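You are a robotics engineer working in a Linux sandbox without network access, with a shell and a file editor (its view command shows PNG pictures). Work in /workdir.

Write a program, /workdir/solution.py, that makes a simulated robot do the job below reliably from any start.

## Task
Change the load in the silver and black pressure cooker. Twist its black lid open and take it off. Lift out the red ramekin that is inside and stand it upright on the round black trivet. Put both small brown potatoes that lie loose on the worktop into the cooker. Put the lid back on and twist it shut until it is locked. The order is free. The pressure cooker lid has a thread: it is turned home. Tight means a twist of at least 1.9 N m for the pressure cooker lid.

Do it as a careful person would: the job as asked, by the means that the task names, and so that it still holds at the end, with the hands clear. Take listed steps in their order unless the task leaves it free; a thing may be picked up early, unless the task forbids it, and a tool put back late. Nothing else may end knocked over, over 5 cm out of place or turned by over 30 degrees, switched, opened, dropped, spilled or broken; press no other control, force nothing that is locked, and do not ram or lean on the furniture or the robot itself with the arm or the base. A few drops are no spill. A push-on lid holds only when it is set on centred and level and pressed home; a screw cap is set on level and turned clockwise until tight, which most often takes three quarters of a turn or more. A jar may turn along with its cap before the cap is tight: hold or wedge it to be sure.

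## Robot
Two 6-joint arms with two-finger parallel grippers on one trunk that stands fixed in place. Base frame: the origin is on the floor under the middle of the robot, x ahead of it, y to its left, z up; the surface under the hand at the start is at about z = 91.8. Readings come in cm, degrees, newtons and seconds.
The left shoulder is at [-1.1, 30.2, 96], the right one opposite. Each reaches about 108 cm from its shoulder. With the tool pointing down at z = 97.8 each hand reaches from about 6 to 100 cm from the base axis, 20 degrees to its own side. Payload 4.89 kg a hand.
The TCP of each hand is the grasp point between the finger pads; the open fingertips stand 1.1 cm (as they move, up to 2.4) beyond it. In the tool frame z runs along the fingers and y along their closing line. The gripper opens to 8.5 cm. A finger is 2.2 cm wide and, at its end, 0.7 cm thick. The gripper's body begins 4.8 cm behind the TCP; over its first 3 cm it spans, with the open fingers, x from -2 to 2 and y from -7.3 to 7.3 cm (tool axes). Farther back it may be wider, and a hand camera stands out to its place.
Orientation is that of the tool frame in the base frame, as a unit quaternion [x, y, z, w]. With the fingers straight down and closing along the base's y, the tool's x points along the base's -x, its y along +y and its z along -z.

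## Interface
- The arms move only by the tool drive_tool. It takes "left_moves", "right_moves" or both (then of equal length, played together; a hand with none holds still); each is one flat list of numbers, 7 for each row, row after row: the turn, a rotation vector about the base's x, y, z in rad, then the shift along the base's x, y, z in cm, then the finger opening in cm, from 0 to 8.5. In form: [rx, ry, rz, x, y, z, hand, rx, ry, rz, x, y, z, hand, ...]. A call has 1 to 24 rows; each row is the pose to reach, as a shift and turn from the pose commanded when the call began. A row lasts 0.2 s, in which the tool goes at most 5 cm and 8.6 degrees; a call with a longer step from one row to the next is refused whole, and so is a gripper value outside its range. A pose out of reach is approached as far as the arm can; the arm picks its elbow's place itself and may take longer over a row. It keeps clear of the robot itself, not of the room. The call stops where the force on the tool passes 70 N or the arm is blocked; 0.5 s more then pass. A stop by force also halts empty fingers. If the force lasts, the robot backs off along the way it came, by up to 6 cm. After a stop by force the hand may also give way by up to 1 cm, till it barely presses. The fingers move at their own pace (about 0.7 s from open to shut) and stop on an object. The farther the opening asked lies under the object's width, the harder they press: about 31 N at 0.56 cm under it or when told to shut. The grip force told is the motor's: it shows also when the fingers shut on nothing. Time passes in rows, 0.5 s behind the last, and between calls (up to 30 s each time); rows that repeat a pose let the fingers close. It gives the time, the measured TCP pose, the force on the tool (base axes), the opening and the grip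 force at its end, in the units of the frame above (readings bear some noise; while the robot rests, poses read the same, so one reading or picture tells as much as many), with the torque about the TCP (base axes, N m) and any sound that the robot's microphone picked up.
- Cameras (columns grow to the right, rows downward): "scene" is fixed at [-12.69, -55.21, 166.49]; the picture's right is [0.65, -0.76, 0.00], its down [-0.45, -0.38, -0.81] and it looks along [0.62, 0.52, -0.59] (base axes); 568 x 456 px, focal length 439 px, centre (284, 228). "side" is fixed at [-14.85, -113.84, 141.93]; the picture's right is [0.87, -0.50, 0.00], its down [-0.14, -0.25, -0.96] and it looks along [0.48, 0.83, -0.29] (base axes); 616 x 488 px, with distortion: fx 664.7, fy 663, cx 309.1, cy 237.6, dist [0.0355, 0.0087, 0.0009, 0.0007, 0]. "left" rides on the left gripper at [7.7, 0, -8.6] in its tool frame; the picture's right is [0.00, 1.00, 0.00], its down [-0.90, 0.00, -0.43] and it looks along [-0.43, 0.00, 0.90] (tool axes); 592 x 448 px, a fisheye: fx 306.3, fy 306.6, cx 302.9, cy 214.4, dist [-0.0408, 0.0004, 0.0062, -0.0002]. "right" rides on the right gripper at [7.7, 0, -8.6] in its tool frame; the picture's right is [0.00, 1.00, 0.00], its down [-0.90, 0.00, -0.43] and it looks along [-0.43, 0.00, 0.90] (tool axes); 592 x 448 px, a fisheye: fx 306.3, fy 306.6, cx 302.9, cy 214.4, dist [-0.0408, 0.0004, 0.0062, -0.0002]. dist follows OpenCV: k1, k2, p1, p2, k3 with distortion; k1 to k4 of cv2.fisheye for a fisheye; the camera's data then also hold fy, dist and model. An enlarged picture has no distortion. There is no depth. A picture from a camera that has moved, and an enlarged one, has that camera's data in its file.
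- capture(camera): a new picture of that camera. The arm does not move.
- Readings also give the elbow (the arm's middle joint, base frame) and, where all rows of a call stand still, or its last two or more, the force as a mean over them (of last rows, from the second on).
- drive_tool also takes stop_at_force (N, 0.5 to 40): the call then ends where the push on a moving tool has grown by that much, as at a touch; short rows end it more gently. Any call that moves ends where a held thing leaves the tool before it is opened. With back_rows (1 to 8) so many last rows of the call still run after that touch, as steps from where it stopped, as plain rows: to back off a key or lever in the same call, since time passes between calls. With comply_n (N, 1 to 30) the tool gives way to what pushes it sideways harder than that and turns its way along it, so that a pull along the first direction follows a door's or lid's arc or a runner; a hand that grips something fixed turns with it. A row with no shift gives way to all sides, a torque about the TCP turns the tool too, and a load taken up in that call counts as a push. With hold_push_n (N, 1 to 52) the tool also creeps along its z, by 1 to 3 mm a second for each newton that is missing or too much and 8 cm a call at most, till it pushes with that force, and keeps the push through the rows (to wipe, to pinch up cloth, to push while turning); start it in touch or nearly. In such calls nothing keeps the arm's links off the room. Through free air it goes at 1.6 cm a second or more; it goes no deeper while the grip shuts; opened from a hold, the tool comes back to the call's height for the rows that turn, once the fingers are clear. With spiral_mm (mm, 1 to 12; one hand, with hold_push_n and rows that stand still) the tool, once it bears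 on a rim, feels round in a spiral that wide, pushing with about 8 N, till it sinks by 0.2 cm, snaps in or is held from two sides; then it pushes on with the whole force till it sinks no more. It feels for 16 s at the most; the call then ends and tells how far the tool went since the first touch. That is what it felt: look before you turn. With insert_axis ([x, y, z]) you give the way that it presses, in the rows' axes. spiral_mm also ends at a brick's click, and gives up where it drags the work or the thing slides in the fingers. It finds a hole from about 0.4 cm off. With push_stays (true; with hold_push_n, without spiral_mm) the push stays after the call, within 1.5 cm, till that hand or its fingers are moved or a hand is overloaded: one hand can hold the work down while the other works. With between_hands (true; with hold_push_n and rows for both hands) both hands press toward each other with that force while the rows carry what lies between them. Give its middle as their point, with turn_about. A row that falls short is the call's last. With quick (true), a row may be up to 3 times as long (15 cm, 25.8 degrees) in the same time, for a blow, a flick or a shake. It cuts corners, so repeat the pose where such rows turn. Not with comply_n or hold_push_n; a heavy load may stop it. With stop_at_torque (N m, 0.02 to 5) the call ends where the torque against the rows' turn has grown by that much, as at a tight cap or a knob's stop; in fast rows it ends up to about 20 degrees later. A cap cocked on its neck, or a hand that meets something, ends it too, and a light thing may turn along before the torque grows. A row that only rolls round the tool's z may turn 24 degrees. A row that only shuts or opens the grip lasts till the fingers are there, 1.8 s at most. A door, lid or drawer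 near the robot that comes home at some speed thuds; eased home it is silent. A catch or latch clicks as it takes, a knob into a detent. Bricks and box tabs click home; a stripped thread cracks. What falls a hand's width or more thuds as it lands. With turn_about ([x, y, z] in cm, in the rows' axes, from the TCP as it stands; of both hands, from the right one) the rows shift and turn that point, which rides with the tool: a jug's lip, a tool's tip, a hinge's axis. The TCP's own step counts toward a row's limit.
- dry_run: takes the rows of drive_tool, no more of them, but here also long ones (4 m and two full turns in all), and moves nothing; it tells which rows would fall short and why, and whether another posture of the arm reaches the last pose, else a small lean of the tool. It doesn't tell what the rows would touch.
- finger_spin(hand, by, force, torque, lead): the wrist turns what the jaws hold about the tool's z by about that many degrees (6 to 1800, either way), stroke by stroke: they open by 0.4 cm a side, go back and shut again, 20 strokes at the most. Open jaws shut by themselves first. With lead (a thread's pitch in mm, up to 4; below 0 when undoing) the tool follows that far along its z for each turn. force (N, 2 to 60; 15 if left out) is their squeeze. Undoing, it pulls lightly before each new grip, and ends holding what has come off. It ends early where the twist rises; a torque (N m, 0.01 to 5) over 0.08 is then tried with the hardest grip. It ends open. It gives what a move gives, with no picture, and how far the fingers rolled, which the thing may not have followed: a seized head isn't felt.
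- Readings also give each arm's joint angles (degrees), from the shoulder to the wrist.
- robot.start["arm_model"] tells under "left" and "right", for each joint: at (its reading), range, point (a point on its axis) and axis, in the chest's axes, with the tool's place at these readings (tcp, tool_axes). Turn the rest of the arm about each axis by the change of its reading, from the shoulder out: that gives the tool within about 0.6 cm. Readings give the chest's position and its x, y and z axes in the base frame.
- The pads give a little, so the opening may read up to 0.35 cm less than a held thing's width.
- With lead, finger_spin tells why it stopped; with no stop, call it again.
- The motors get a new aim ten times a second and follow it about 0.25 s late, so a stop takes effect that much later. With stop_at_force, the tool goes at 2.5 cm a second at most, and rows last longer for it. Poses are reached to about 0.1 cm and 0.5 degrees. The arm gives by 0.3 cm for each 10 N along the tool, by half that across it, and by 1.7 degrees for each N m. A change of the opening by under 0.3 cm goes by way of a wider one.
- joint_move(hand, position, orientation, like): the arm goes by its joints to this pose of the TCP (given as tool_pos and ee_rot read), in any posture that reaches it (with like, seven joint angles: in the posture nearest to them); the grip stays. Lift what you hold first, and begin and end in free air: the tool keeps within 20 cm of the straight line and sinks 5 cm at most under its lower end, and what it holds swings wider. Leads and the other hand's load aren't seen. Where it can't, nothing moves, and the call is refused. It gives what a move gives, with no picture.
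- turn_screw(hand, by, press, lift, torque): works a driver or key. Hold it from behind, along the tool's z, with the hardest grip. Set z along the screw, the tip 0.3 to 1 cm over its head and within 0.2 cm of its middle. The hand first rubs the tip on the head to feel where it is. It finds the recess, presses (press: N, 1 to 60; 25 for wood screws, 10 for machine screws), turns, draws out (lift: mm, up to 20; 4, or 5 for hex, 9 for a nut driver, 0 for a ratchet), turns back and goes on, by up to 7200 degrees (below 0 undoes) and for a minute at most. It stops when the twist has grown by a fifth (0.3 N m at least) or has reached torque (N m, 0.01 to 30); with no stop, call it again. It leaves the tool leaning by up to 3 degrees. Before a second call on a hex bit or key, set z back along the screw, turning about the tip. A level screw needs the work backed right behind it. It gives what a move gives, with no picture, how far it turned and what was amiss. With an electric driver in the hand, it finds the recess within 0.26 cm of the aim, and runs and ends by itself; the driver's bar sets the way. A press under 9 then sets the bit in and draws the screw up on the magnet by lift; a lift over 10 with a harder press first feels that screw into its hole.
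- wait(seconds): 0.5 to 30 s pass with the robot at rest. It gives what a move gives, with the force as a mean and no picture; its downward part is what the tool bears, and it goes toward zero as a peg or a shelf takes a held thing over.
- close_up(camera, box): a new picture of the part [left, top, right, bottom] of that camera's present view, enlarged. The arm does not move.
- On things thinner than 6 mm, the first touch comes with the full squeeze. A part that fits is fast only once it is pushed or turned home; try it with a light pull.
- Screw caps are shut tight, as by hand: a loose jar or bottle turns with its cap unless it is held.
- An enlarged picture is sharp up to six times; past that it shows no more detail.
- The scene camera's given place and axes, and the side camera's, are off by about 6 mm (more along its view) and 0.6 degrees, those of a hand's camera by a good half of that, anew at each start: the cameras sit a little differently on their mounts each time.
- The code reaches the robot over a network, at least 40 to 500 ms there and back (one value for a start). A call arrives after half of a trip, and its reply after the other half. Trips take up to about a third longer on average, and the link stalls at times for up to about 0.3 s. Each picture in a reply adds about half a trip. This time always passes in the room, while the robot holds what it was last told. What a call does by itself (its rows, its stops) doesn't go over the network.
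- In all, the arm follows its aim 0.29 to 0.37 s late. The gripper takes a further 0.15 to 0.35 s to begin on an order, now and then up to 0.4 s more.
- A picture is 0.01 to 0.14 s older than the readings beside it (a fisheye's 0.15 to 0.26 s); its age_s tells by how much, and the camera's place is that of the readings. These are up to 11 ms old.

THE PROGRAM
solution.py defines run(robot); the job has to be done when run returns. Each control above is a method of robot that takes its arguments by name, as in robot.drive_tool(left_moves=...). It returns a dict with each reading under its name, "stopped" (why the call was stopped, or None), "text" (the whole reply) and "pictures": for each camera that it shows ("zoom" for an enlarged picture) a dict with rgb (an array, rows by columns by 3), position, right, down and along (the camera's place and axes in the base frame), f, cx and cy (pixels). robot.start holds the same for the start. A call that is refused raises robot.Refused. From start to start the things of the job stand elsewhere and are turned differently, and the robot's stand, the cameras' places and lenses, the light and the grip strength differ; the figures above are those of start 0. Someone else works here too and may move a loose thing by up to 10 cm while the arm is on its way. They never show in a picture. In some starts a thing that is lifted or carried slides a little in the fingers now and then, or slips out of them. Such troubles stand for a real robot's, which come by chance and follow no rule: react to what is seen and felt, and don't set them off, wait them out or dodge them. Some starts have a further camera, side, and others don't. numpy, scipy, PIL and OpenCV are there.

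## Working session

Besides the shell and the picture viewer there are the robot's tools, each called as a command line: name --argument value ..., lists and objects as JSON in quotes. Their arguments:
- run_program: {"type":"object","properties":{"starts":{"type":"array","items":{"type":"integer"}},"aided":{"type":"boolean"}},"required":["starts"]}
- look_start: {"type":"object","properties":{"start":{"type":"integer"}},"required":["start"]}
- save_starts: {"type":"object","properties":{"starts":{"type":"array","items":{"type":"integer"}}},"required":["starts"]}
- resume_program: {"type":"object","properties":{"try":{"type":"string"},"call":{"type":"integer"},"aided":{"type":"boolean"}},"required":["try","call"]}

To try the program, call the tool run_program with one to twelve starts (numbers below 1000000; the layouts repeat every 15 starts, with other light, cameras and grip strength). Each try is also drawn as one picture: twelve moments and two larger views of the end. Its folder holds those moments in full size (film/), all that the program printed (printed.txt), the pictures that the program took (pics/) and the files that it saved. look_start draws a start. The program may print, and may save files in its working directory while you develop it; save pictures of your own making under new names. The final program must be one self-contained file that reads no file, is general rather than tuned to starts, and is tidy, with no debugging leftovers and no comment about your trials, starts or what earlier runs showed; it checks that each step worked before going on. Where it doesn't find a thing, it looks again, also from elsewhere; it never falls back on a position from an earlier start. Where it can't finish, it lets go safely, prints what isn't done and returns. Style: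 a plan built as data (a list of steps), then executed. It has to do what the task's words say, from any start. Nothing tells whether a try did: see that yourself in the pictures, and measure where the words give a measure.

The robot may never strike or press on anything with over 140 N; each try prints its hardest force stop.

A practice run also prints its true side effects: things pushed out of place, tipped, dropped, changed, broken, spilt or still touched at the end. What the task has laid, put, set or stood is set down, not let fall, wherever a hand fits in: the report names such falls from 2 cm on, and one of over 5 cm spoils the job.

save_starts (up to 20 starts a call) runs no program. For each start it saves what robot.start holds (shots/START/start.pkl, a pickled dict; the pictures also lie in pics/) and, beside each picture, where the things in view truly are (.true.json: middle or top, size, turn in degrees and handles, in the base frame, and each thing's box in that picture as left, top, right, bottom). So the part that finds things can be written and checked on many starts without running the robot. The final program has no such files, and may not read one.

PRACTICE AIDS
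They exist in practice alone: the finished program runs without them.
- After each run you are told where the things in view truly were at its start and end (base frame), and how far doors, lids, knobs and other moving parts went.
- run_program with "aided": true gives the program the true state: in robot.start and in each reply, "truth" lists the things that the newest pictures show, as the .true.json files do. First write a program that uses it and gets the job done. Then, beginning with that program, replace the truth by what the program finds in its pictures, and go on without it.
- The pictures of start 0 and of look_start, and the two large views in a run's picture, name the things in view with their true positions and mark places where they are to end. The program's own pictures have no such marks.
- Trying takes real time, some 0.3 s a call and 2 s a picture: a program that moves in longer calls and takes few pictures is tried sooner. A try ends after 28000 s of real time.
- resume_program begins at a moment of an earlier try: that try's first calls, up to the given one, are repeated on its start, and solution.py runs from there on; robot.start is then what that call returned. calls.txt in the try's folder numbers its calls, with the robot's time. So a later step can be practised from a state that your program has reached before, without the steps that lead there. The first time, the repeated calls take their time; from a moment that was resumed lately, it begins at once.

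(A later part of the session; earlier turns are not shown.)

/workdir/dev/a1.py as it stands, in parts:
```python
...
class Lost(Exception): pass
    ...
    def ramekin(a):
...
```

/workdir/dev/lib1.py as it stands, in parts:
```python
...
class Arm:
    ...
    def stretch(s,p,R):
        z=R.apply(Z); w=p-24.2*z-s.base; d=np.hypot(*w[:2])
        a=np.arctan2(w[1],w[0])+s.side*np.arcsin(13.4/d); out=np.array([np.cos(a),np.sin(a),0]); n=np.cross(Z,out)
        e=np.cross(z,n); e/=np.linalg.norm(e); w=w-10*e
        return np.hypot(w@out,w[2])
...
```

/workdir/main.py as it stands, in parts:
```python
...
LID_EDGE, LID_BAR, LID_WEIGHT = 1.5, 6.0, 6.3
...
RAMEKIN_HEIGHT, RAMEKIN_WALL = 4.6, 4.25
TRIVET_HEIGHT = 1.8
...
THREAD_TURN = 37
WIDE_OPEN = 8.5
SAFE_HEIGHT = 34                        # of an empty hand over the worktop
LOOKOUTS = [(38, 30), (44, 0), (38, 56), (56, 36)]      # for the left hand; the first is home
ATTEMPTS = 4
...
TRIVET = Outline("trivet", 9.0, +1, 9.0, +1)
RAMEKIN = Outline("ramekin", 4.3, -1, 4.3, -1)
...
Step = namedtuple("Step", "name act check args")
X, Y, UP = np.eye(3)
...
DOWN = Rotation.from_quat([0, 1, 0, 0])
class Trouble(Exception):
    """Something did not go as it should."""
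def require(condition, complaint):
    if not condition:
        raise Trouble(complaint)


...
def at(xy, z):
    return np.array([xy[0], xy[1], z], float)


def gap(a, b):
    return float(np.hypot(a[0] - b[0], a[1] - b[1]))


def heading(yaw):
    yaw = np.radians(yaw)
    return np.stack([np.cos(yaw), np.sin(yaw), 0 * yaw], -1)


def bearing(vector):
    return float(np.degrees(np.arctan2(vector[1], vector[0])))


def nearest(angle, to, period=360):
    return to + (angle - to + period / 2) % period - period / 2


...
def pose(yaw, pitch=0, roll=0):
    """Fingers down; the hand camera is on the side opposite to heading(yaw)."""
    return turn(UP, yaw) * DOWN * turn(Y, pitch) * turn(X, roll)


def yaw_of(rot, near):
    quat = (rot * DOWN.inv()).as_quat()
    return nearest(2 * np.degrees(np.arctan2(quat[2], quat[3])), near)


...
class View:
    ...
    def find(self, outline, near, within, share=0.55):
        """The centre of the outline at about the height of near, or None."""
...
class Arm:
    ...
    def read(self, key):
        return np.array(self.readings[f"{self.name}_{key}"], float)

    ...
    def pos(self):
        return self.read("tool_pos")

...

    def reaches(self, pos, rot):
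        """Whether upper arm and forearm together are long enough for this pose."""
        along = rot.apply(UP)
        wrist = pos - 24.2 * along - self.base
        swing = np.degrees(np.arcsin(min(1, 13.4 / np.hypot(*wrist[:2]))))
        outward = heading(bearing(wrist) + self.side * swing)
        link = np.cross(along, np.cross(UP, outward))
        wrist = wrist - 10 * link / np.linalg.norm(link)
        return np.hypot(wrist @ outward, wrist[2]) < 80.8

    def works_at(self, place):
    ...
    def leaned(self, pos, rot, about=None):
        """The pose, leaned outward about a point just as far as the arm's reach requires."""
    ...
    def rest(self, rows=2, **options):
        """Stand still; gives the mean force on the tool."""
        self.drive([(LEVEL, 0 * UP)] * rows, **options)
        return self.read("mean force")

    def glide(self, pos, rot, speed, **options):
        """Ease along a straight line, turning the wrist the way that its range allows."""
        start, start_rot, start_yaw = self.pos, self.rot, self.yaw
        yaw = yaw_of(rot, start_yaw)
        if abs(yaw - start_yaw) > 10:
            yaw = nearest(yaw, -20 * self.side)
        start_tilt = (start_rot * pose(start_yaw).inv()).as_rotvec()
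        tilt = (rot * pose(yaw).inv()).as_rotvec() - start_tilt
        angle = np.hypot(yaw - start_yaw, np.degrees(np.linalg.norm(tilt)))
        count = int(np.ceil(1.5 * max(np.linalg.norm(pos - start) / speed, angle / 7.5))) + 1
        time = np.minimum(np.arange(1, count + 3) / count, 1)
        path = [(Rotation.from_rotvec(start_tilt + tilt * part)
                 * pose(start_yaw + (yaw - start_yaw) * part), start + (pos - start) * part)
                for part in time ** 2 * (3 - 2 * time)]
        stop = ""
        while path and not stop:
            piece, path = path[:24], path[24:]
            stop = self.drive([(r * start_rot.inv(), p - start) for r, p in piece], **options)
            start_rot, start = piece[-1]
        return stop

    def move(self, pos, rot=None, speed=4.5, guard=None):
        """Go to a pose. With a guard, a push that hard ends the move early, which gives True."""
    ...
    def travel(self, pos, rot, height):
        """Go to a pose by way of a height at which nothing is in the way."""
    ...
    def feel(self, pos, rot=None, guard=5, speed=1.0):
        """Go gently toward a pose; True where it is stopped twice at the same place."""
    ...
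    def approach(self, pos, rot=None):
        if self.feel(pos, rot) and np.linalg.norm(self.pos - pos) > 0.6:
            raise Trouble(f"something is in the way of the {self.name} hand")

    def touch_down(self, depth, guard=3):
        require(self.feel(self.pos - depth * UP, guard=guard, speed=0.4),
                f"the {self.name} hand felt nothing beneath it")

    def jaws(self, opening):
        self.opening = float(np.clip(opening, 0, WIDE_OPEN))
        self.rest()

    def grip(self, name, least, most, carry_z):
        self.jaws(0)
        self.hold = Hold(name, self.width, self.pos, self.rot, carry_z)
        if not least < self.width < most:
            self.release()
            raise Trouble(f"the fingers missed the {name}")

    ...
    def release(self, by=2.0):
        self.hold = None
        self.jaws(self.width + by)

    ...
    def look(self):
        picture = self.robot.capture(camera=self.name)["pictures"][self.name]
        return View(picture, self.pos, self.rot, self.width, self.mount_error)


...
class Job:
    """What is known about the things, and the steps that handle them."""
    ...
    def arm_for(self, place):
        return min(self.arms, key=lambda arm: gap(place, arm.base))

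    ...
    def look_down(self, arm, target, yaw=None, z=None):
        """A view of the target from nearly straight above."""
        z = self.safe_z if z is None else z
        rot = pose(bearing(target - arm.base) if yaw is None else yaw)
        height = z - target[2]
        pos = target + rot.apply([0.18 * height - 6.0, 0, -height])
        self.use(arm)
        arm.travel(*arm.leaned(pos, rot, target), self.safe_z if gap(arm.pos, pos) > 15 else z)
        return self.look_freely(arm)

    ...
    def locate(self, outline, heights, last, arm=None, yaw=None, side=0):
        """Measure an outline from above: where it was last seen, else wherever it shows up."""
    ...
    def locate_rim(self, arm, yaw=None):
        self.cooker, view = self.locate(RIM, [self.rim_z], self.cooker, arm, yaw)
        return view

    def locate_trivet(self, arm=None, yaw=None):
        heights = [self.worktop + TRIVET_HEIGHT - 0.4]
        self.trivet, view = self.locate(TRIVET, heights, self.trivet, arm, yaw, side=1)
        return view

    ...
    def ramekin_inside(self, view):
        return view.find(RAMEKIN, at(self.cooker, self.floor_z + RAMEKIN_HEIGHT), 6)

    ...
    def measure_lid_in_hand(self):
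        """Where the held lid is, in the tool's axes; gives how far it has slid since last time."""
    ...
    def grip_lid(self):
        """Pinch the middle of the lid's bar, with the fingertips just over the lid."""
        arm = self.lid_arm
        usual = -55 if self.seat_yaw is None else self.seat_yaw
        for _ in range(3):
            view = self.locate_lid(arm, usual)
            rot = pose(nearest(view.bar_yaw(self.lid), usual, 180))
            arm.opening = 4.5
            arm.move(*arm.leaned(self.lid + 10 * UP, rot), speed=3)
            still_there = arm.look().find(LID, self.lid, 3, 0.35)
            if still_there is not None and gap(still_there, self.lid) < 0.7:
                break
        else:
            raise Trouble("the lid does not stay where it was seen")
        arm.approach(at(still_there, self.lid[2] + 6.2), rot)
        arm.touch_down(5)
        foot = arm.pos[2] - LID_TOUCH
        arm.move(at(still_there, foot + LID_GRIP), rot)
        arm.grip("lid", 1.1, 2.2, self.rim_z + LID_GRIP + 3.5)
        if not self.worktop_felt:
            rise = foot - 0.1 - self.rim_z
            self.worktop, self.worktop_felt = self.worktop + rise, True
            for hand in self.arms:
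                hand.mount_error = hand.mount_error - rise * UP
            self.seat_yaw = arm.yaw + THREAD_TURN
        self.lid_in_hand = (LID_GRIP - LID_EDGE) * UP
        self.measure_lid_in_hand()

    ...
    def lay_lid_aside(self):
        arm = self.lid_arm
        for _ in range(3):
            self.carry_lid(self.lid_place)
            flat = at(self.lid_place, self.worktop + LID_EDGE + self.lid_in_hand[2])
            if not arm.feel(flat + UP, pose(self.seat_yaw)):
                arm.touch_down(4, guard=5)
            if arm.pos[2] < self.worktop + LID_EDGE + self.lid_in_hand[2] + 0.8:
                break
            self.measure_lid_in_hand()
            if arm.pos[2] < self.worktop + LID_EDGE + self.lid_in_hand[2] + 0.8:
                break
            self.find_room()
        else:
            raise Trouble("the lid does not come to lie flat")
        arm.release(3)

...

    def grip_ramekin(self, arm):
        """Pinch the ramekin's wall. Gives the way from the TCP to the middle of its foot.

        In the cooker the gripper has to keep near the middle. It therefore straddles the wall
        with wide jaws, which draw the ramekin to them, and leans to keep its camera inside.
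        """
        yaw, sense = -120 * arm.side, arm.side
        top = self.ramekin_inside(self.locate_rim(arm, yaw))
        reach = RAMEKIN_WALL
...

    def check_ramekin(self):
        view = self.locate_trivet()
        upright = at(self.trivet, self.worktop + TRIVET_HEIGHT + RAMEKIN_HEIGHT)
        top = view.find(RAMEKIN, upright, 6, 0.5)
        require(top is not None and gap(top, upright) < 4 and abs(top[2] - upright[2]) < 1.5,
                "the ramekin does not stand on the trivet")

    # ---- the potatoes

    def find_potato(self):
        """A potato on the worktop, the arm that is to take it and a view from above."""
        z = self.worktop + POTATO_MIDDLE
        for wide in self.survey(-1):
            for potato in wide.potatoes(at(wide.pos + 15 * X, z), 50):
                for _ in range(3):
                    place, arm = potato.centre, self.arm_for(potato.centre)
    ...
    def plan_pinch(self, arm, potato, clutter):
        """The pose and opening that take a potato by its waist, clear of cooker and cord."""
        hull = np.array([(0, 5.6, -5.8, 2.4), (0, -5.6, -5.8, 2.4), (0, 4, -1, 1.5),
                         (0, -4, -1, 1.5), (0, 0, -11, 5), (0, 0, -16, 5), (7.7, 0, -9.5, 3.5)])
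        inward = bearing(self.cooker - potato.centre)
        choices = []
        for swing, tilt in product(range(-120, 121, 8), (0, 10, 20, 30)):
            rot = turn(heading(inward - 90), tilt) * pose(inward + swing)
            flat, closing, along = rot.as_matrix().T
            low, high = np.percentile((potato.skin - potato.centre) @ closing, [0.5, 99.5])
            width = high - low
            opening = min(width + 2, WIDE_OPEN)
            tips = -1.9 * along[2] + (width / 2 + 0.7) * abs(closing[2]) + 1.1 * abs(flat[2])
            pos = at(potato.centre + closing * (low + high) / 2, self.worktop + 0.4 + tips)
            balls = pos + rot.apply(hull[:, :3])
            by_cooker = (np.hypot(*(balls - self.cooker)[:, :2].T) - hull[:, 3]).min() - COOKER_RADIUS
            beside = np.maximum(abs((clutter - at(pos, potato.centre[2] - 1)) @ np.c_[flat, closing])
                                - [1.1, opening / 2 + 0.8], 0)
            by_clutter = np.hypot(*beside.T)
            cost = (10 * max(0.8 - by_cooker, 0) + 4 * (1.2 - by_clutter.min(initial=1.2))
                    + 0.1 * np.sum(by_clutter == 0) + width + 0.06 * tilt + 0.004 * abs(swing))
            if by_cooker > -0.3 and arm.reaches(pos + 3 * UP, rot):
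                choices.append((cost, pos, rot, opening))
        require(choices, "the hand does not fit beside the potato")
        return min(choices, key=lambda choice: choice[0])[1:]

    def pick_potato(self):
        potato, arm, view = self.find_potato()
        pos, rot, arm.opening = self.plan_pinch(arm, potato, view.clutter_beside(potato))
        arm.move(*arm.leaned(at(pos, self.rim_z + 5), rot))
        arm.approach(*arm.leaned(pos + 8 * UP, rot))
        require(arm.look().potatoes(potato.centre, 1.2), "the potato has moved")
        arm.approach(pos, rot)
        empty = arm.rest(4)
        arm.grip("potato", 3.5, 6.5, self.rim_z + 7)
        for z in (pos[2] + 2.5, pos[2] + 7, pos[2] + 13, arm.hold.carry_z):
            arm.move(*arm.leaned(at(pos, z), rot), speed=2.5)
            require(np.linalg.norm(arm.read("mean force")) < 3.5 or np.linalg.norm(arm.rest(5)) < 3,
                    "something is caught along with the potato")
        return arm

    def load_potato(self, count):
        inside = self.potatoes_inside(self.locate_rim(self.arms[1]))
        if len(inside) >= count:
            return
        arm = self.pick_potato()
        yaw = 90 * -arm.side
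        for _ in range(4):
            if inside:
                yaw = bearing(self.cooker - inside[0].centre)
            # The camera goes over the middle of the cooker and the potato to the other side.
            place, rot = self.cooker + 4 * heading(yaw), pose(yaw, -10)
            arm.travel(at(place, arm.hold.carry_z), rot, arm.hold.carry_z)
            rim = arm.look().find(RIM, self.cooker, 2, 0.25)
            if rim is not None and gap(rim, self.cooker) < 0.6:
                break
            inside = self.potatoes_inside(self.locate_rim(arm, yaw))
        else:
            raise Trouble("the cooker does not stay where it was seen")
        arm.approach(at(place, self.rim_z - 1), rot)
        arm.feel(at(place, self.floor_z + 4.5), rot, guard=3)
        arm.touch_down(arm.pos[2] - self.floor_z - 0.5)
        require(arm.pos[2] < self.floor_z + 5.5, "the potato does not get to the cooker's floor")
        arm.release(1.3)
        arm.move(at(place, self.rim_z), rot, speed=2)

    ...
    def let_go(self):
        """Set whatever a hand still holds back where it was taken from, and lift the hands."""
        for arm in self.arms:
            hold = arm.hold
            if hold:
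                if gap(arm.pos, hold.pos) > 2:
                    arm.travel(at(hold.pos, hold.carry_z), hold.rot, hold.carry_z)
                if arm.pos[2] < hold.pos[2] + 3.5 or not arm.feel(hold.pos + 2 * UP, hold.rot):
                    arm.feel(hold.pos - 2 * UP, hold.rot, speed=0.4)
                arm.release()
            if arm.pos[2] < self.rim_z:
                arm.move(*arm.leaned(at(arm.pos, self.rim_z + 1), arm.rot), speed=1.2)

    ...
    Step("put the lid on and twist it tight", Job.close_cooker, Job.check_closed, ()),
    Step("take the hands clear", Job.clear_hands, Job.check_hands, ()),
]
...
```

View /workdir/runs/014_start26/film.png

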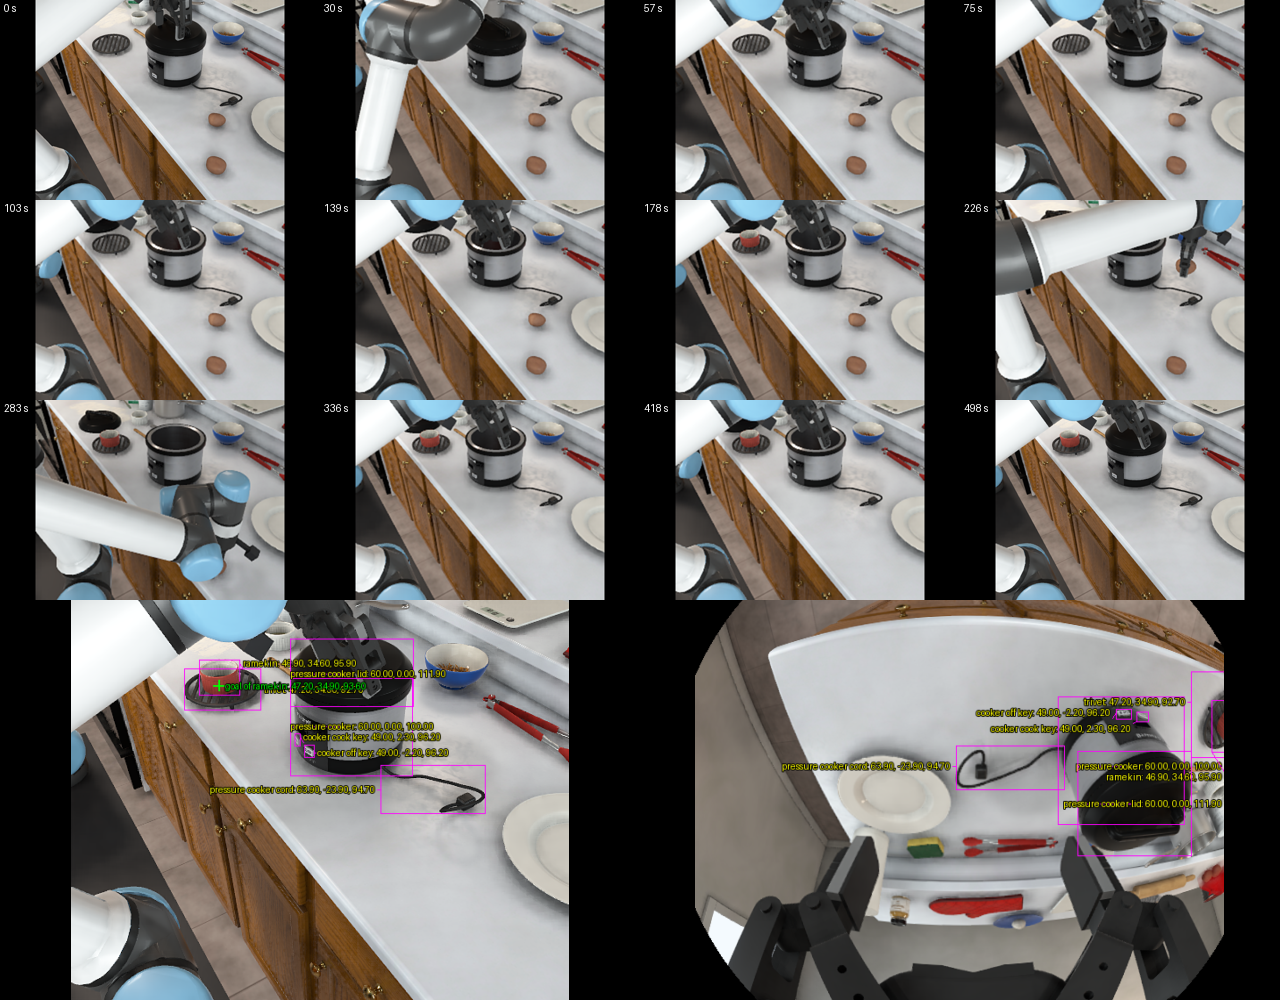

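```bash
cd /workdir && cp main.py dev/main_014.py && cat > /tmp/p.py <<'E'
import re
s=open('/workdir/main.py').read()
def rep(a,b,n=1):
    global s
    assert s.count(a)==n,(s.count(a),a)
    s=s.replace(a,b)
rep('''WIDE_OPEN = 8.5
''','''WIDE_OPEN = 8.5
WRIST_RANGE = 155                       # either way, with a margin
''')
rep('''    def reaches(self, pos, rot):
        """Whether upper arm and forearm together are long enough for this pose."""
        along = rot.apply(UP)
        wrist = pos - 24.2 * along - self.base
        swing = np.degrees(np.arcsin(min(1, 13.4 / np.hypot(*wrist[:2]))))
        outward = heading(bearing(wrist) + self.side * swing)
        link = np.cross(along, np.cross(UP, outward))
        wrist = wrist - 10 * link / np.linalg.norm(link)
        return np.hypot(wrist @ outward, wrist[2]) < 80.8
''','''    def stretch(self, pos, rot):
        """Which way the arm stretches out for this pose, and how far."""
        along = rot.apply(UP)
        wrist = pos - 24.2 * along - self.base
        swing = np.degrees(np.arcsin(min(1, 13.4 / np.hypot(*wrist[:2]))))
        way = bearing(wrist) + self.side * swing
        link = np.cross(along, heading(way + 90))
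        wrist = wrist - 10 * link / np.linalg.norm(link)
        return way, np.hypot(wrist @ heading(way), wrist[2])

    def reaches(self, pos, rot):
        return self.stretch(pos, rot)[1] < 80.8

    def allowed_yaw(self, pos, yaw):
        """The yaw nearest to the wanted one that the wrist can take at that place."""
        twist = nearest(yaw - self.stretch(pos, DOWN)[0], 0)
        return yaw + np.clip(twist, -WRIST_RANGE, WRIST_RANGE) - twist
''')
rep('''        yaw = yaw_of(rot, start_yaw)
        if abs(yaw - start_yaw) > 10:
            yaw = nearest(yaw, -20 * self.side)
''','''        yaw = yaw_of(rot, self.stretch(pos, rot)[0])
''')
rep('''        rot = pose(bearing(target - arm.base) if yaw is None else yaw)
        height''','''        rot = pose(bearing(target - arm.base) if yaw is None else arm.allowed_yaw(target, yaw))
        height''')
rep('''        usual = -55 if self.seat_yaw is None else self.seat_yaw
''','''        usual = bearing(self.cooker - arm.base) - 20 if self.seat_yaw is None else self.seat_yaw
''')
rep('''            flat = at(self.lid_place, self.worktop + LID_EDGE + self.lid_in_hand[2])
            if not arm.feel(flat + UP, pose(self.seat_yaw)):
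                arm.touch_down(4, guard=5)
            if arm.pos[2] < self.worktop + LID_EDGE + self.lid_in_hand[2] + 0.8:
                break
            self.measure_lid_in_hand()
            if arm.pos[2] < self.worktop + LID_EDGE + self.lid_in_hand[2] + 0.8:
                break
''','''            flat = at(self.lid_place, self.worktop + LID_EDGE + self.lid_in_hand[2])
            if not arm.feel(flat + UP, pose(self.seat_yaw)):
                arm.touch_down(4, guard=5)
            if arm.pos[2] < flat[2] + self.measure_lid_in_hand() + 0.8:
                break
''')
a=s.index('    def grip_ramekin'); b=s.index('    # ---- the potatoes')
s=s[:a]+'''    def plan_straddle(self, arm):
        """Find the ramekin. Gives its top, a yaw, the side to take it by and how far out."""
        yaw, sense, reach = -120 * arm.side, arm.side, RAMEKIN_WALL
        top = None if self.lid_locked else self.ramekin_inside(self.locate_rim(arm, yaw))
        if top is None:
            heights = [self.worktop + RAMEKIN_HEIGHT + 1]
            top, _ = self.locate(RAMEKIN, heights, self.ramekin, arm, side=arm.side)
            return top, arm.allowed_yaw(top, bearing(self.cooker - top)), sense, reach
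        if gap(top, self.cooker) > 0.8:
            inward = bearing(self.cooker - top)
            sense = -1 if nearest(inward - yaw / 2, 0) > 0 else 1
            yaw = arm.allowed_yaw(self.cooker, inward + 90 * sense)
        return top, yaw, sense, min(reach, 1.35 + (self.cooker - top) @ heading(yaw - 90 * sense))

    def grip_ramekin(self, arm):
        """Pinch the ramekin's wall. Gives the middle of its foot in the tool's axes.

        In the cooker the gripper has to keep near the middle. It therefore straddles the wall
        with wide jaws, which draw the ramekin to them, and leans to keep its camera inside.
        """
        for _ in range(3):
            self.ramekin, yaw, sense, reach = self.plan_straddle(arm)
            outward = heading(yaw - 90 * sense)
            arm.opening = float(np.clip(2 * (5.1 - reach), 3.5, WIDE_OPEN))
            tips = self.ramekin + reach * outward - 2 * UP
            rolled, rot = pose(yaw, 15, 6 * sense * (arm.opening > 6)), pose(yaw, 15)
            straddle = tips + 0.6 * UP - rolled.apply(1.5 * UP)
            arm.move(*arm.leaned(at(tips, self.rim_z + 6), pose(yaw)))
            arm.approach(straddle + 3.5 * UP, rolled)
            top = arm.look().find(RAMEKIN, self.ramekin, 2, 0.3)
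            if top is not None and gap(top, self.ramekin) < 0.6:
                break
        else:
            raise Trouble("the ramekin does not stay where it was seen")
        arm.approach(straddle, rolled)
        arm.jaws(min(arm.opening, 5))
        require(arm.width < arm.opening + 0.3, "the fingers do not straddle the ramekin's wall")
        arm.opening = 3
        arm.move(tips - rot.apply(2.4 * UP), rot, speed=1)
        arm.grip("ramekin", 0.25, 1.3, self.rim_z + 9)
        foot = tips - RAMEKIN_WALL * outward - (RAMEKIN_HEIGHT - 2) * UP
        return rot.inv().apply(foot - arm.pos)

    def ramekin_stands(self):
        """Whether the ramekin is seen upright on the trivet."""
        view = self.locate_trivet()
        upright = at(self.trivet, self.worktop + TRIVET_HEIGHT + RAMEKIN_HEIGHT)
        top = view.find(RAMEKIN, upright, 6, 0.5)
        return top is not None and gap(top, upright) < 4 and abs(top[2] - upright[2]) < 1.5

    def move_ramekin(self):
        if self.ramekin_stands():
            return
        arm, level = self.arm_for(self.trivet), self.worktop + TRIVET_HEIGHT
        foot = self.grip_ramekin(arm)
        try:
            arm.move(arm.pos + 5 * UP, speed=1.5)
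            for _ in range(3):
                rot = pose(arm.allowed_yaw(self.trivet, bearing(self.cooker - self.trivet)), 15)
                standing = at(self.trivet, level) - rot.apply(foot)
                arm.travel(standing + 8 * UP, rot, arm.hold.carry_z)
                arm.approach(standing + 3 * UP, rot)
                trivet = arm.look().find(TRIVET, self.trivet, 3, 0.25)
                if trivet is not None:
                    break
                self.locate_trivet(arm, arm.yaw)
            else:
                raise Trouble("the trivet does not stay where it was seen")
            self.trivet = trivet
            arm.move(at(trivet, level + 3) - rot.apply(foot), rot)
            arm.touch_down(4.2)
            arm.release()
        finally:
            self.ramekin = at(arm.pos + arm.rot.apply(foot), level + RAMEKIN_HEIGHT)

    def check_ramekin(self):
        require(self.ramekin_stands(), "the ramekin does not stand on the trivet")

'''+s[b:]
rep('''            if by_cooker > -0.3 and arm.reaches(pos + 3 * UP, rot):
''','''            in_range = np.isclose(arm.allowed_yaw(pos, inward + swing), inward + swing)
            if by_cooker > -0.3 and in_range and arm.reaches(pos + 3 * UP, rot):
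''')
rep('''        empty = arm.rest(4)
''','')
rep('''                yaw = bearing(self.cooker - inside[0].centre)
''','''                yaw = arm.allowed_yaw(self.cooker, bearing(self.cooker - inside[0].centre))
''')
rep('''                    arm.feel(hold.pos - 2 * UP, hold.rot, speed=0.4)
                arm.release()
''','''                    arm.feel(hold.pos - 2 * UP, hold.rot, speed=0.4)
            if hold or arm.width > arm.opening + 0.3:
                arm.release()
''')
rep('''    Step("take the hands clear"''','''    Step("see that the ramekin still stands", Job.move_ramekin, Job.check_ramekin, ()),
    Step("take the hands clear"''')
open('/workdir/main.py','w').write(s)
E
./py /tmp/p.py && ./mk && echo ok
```

```text
ok
```

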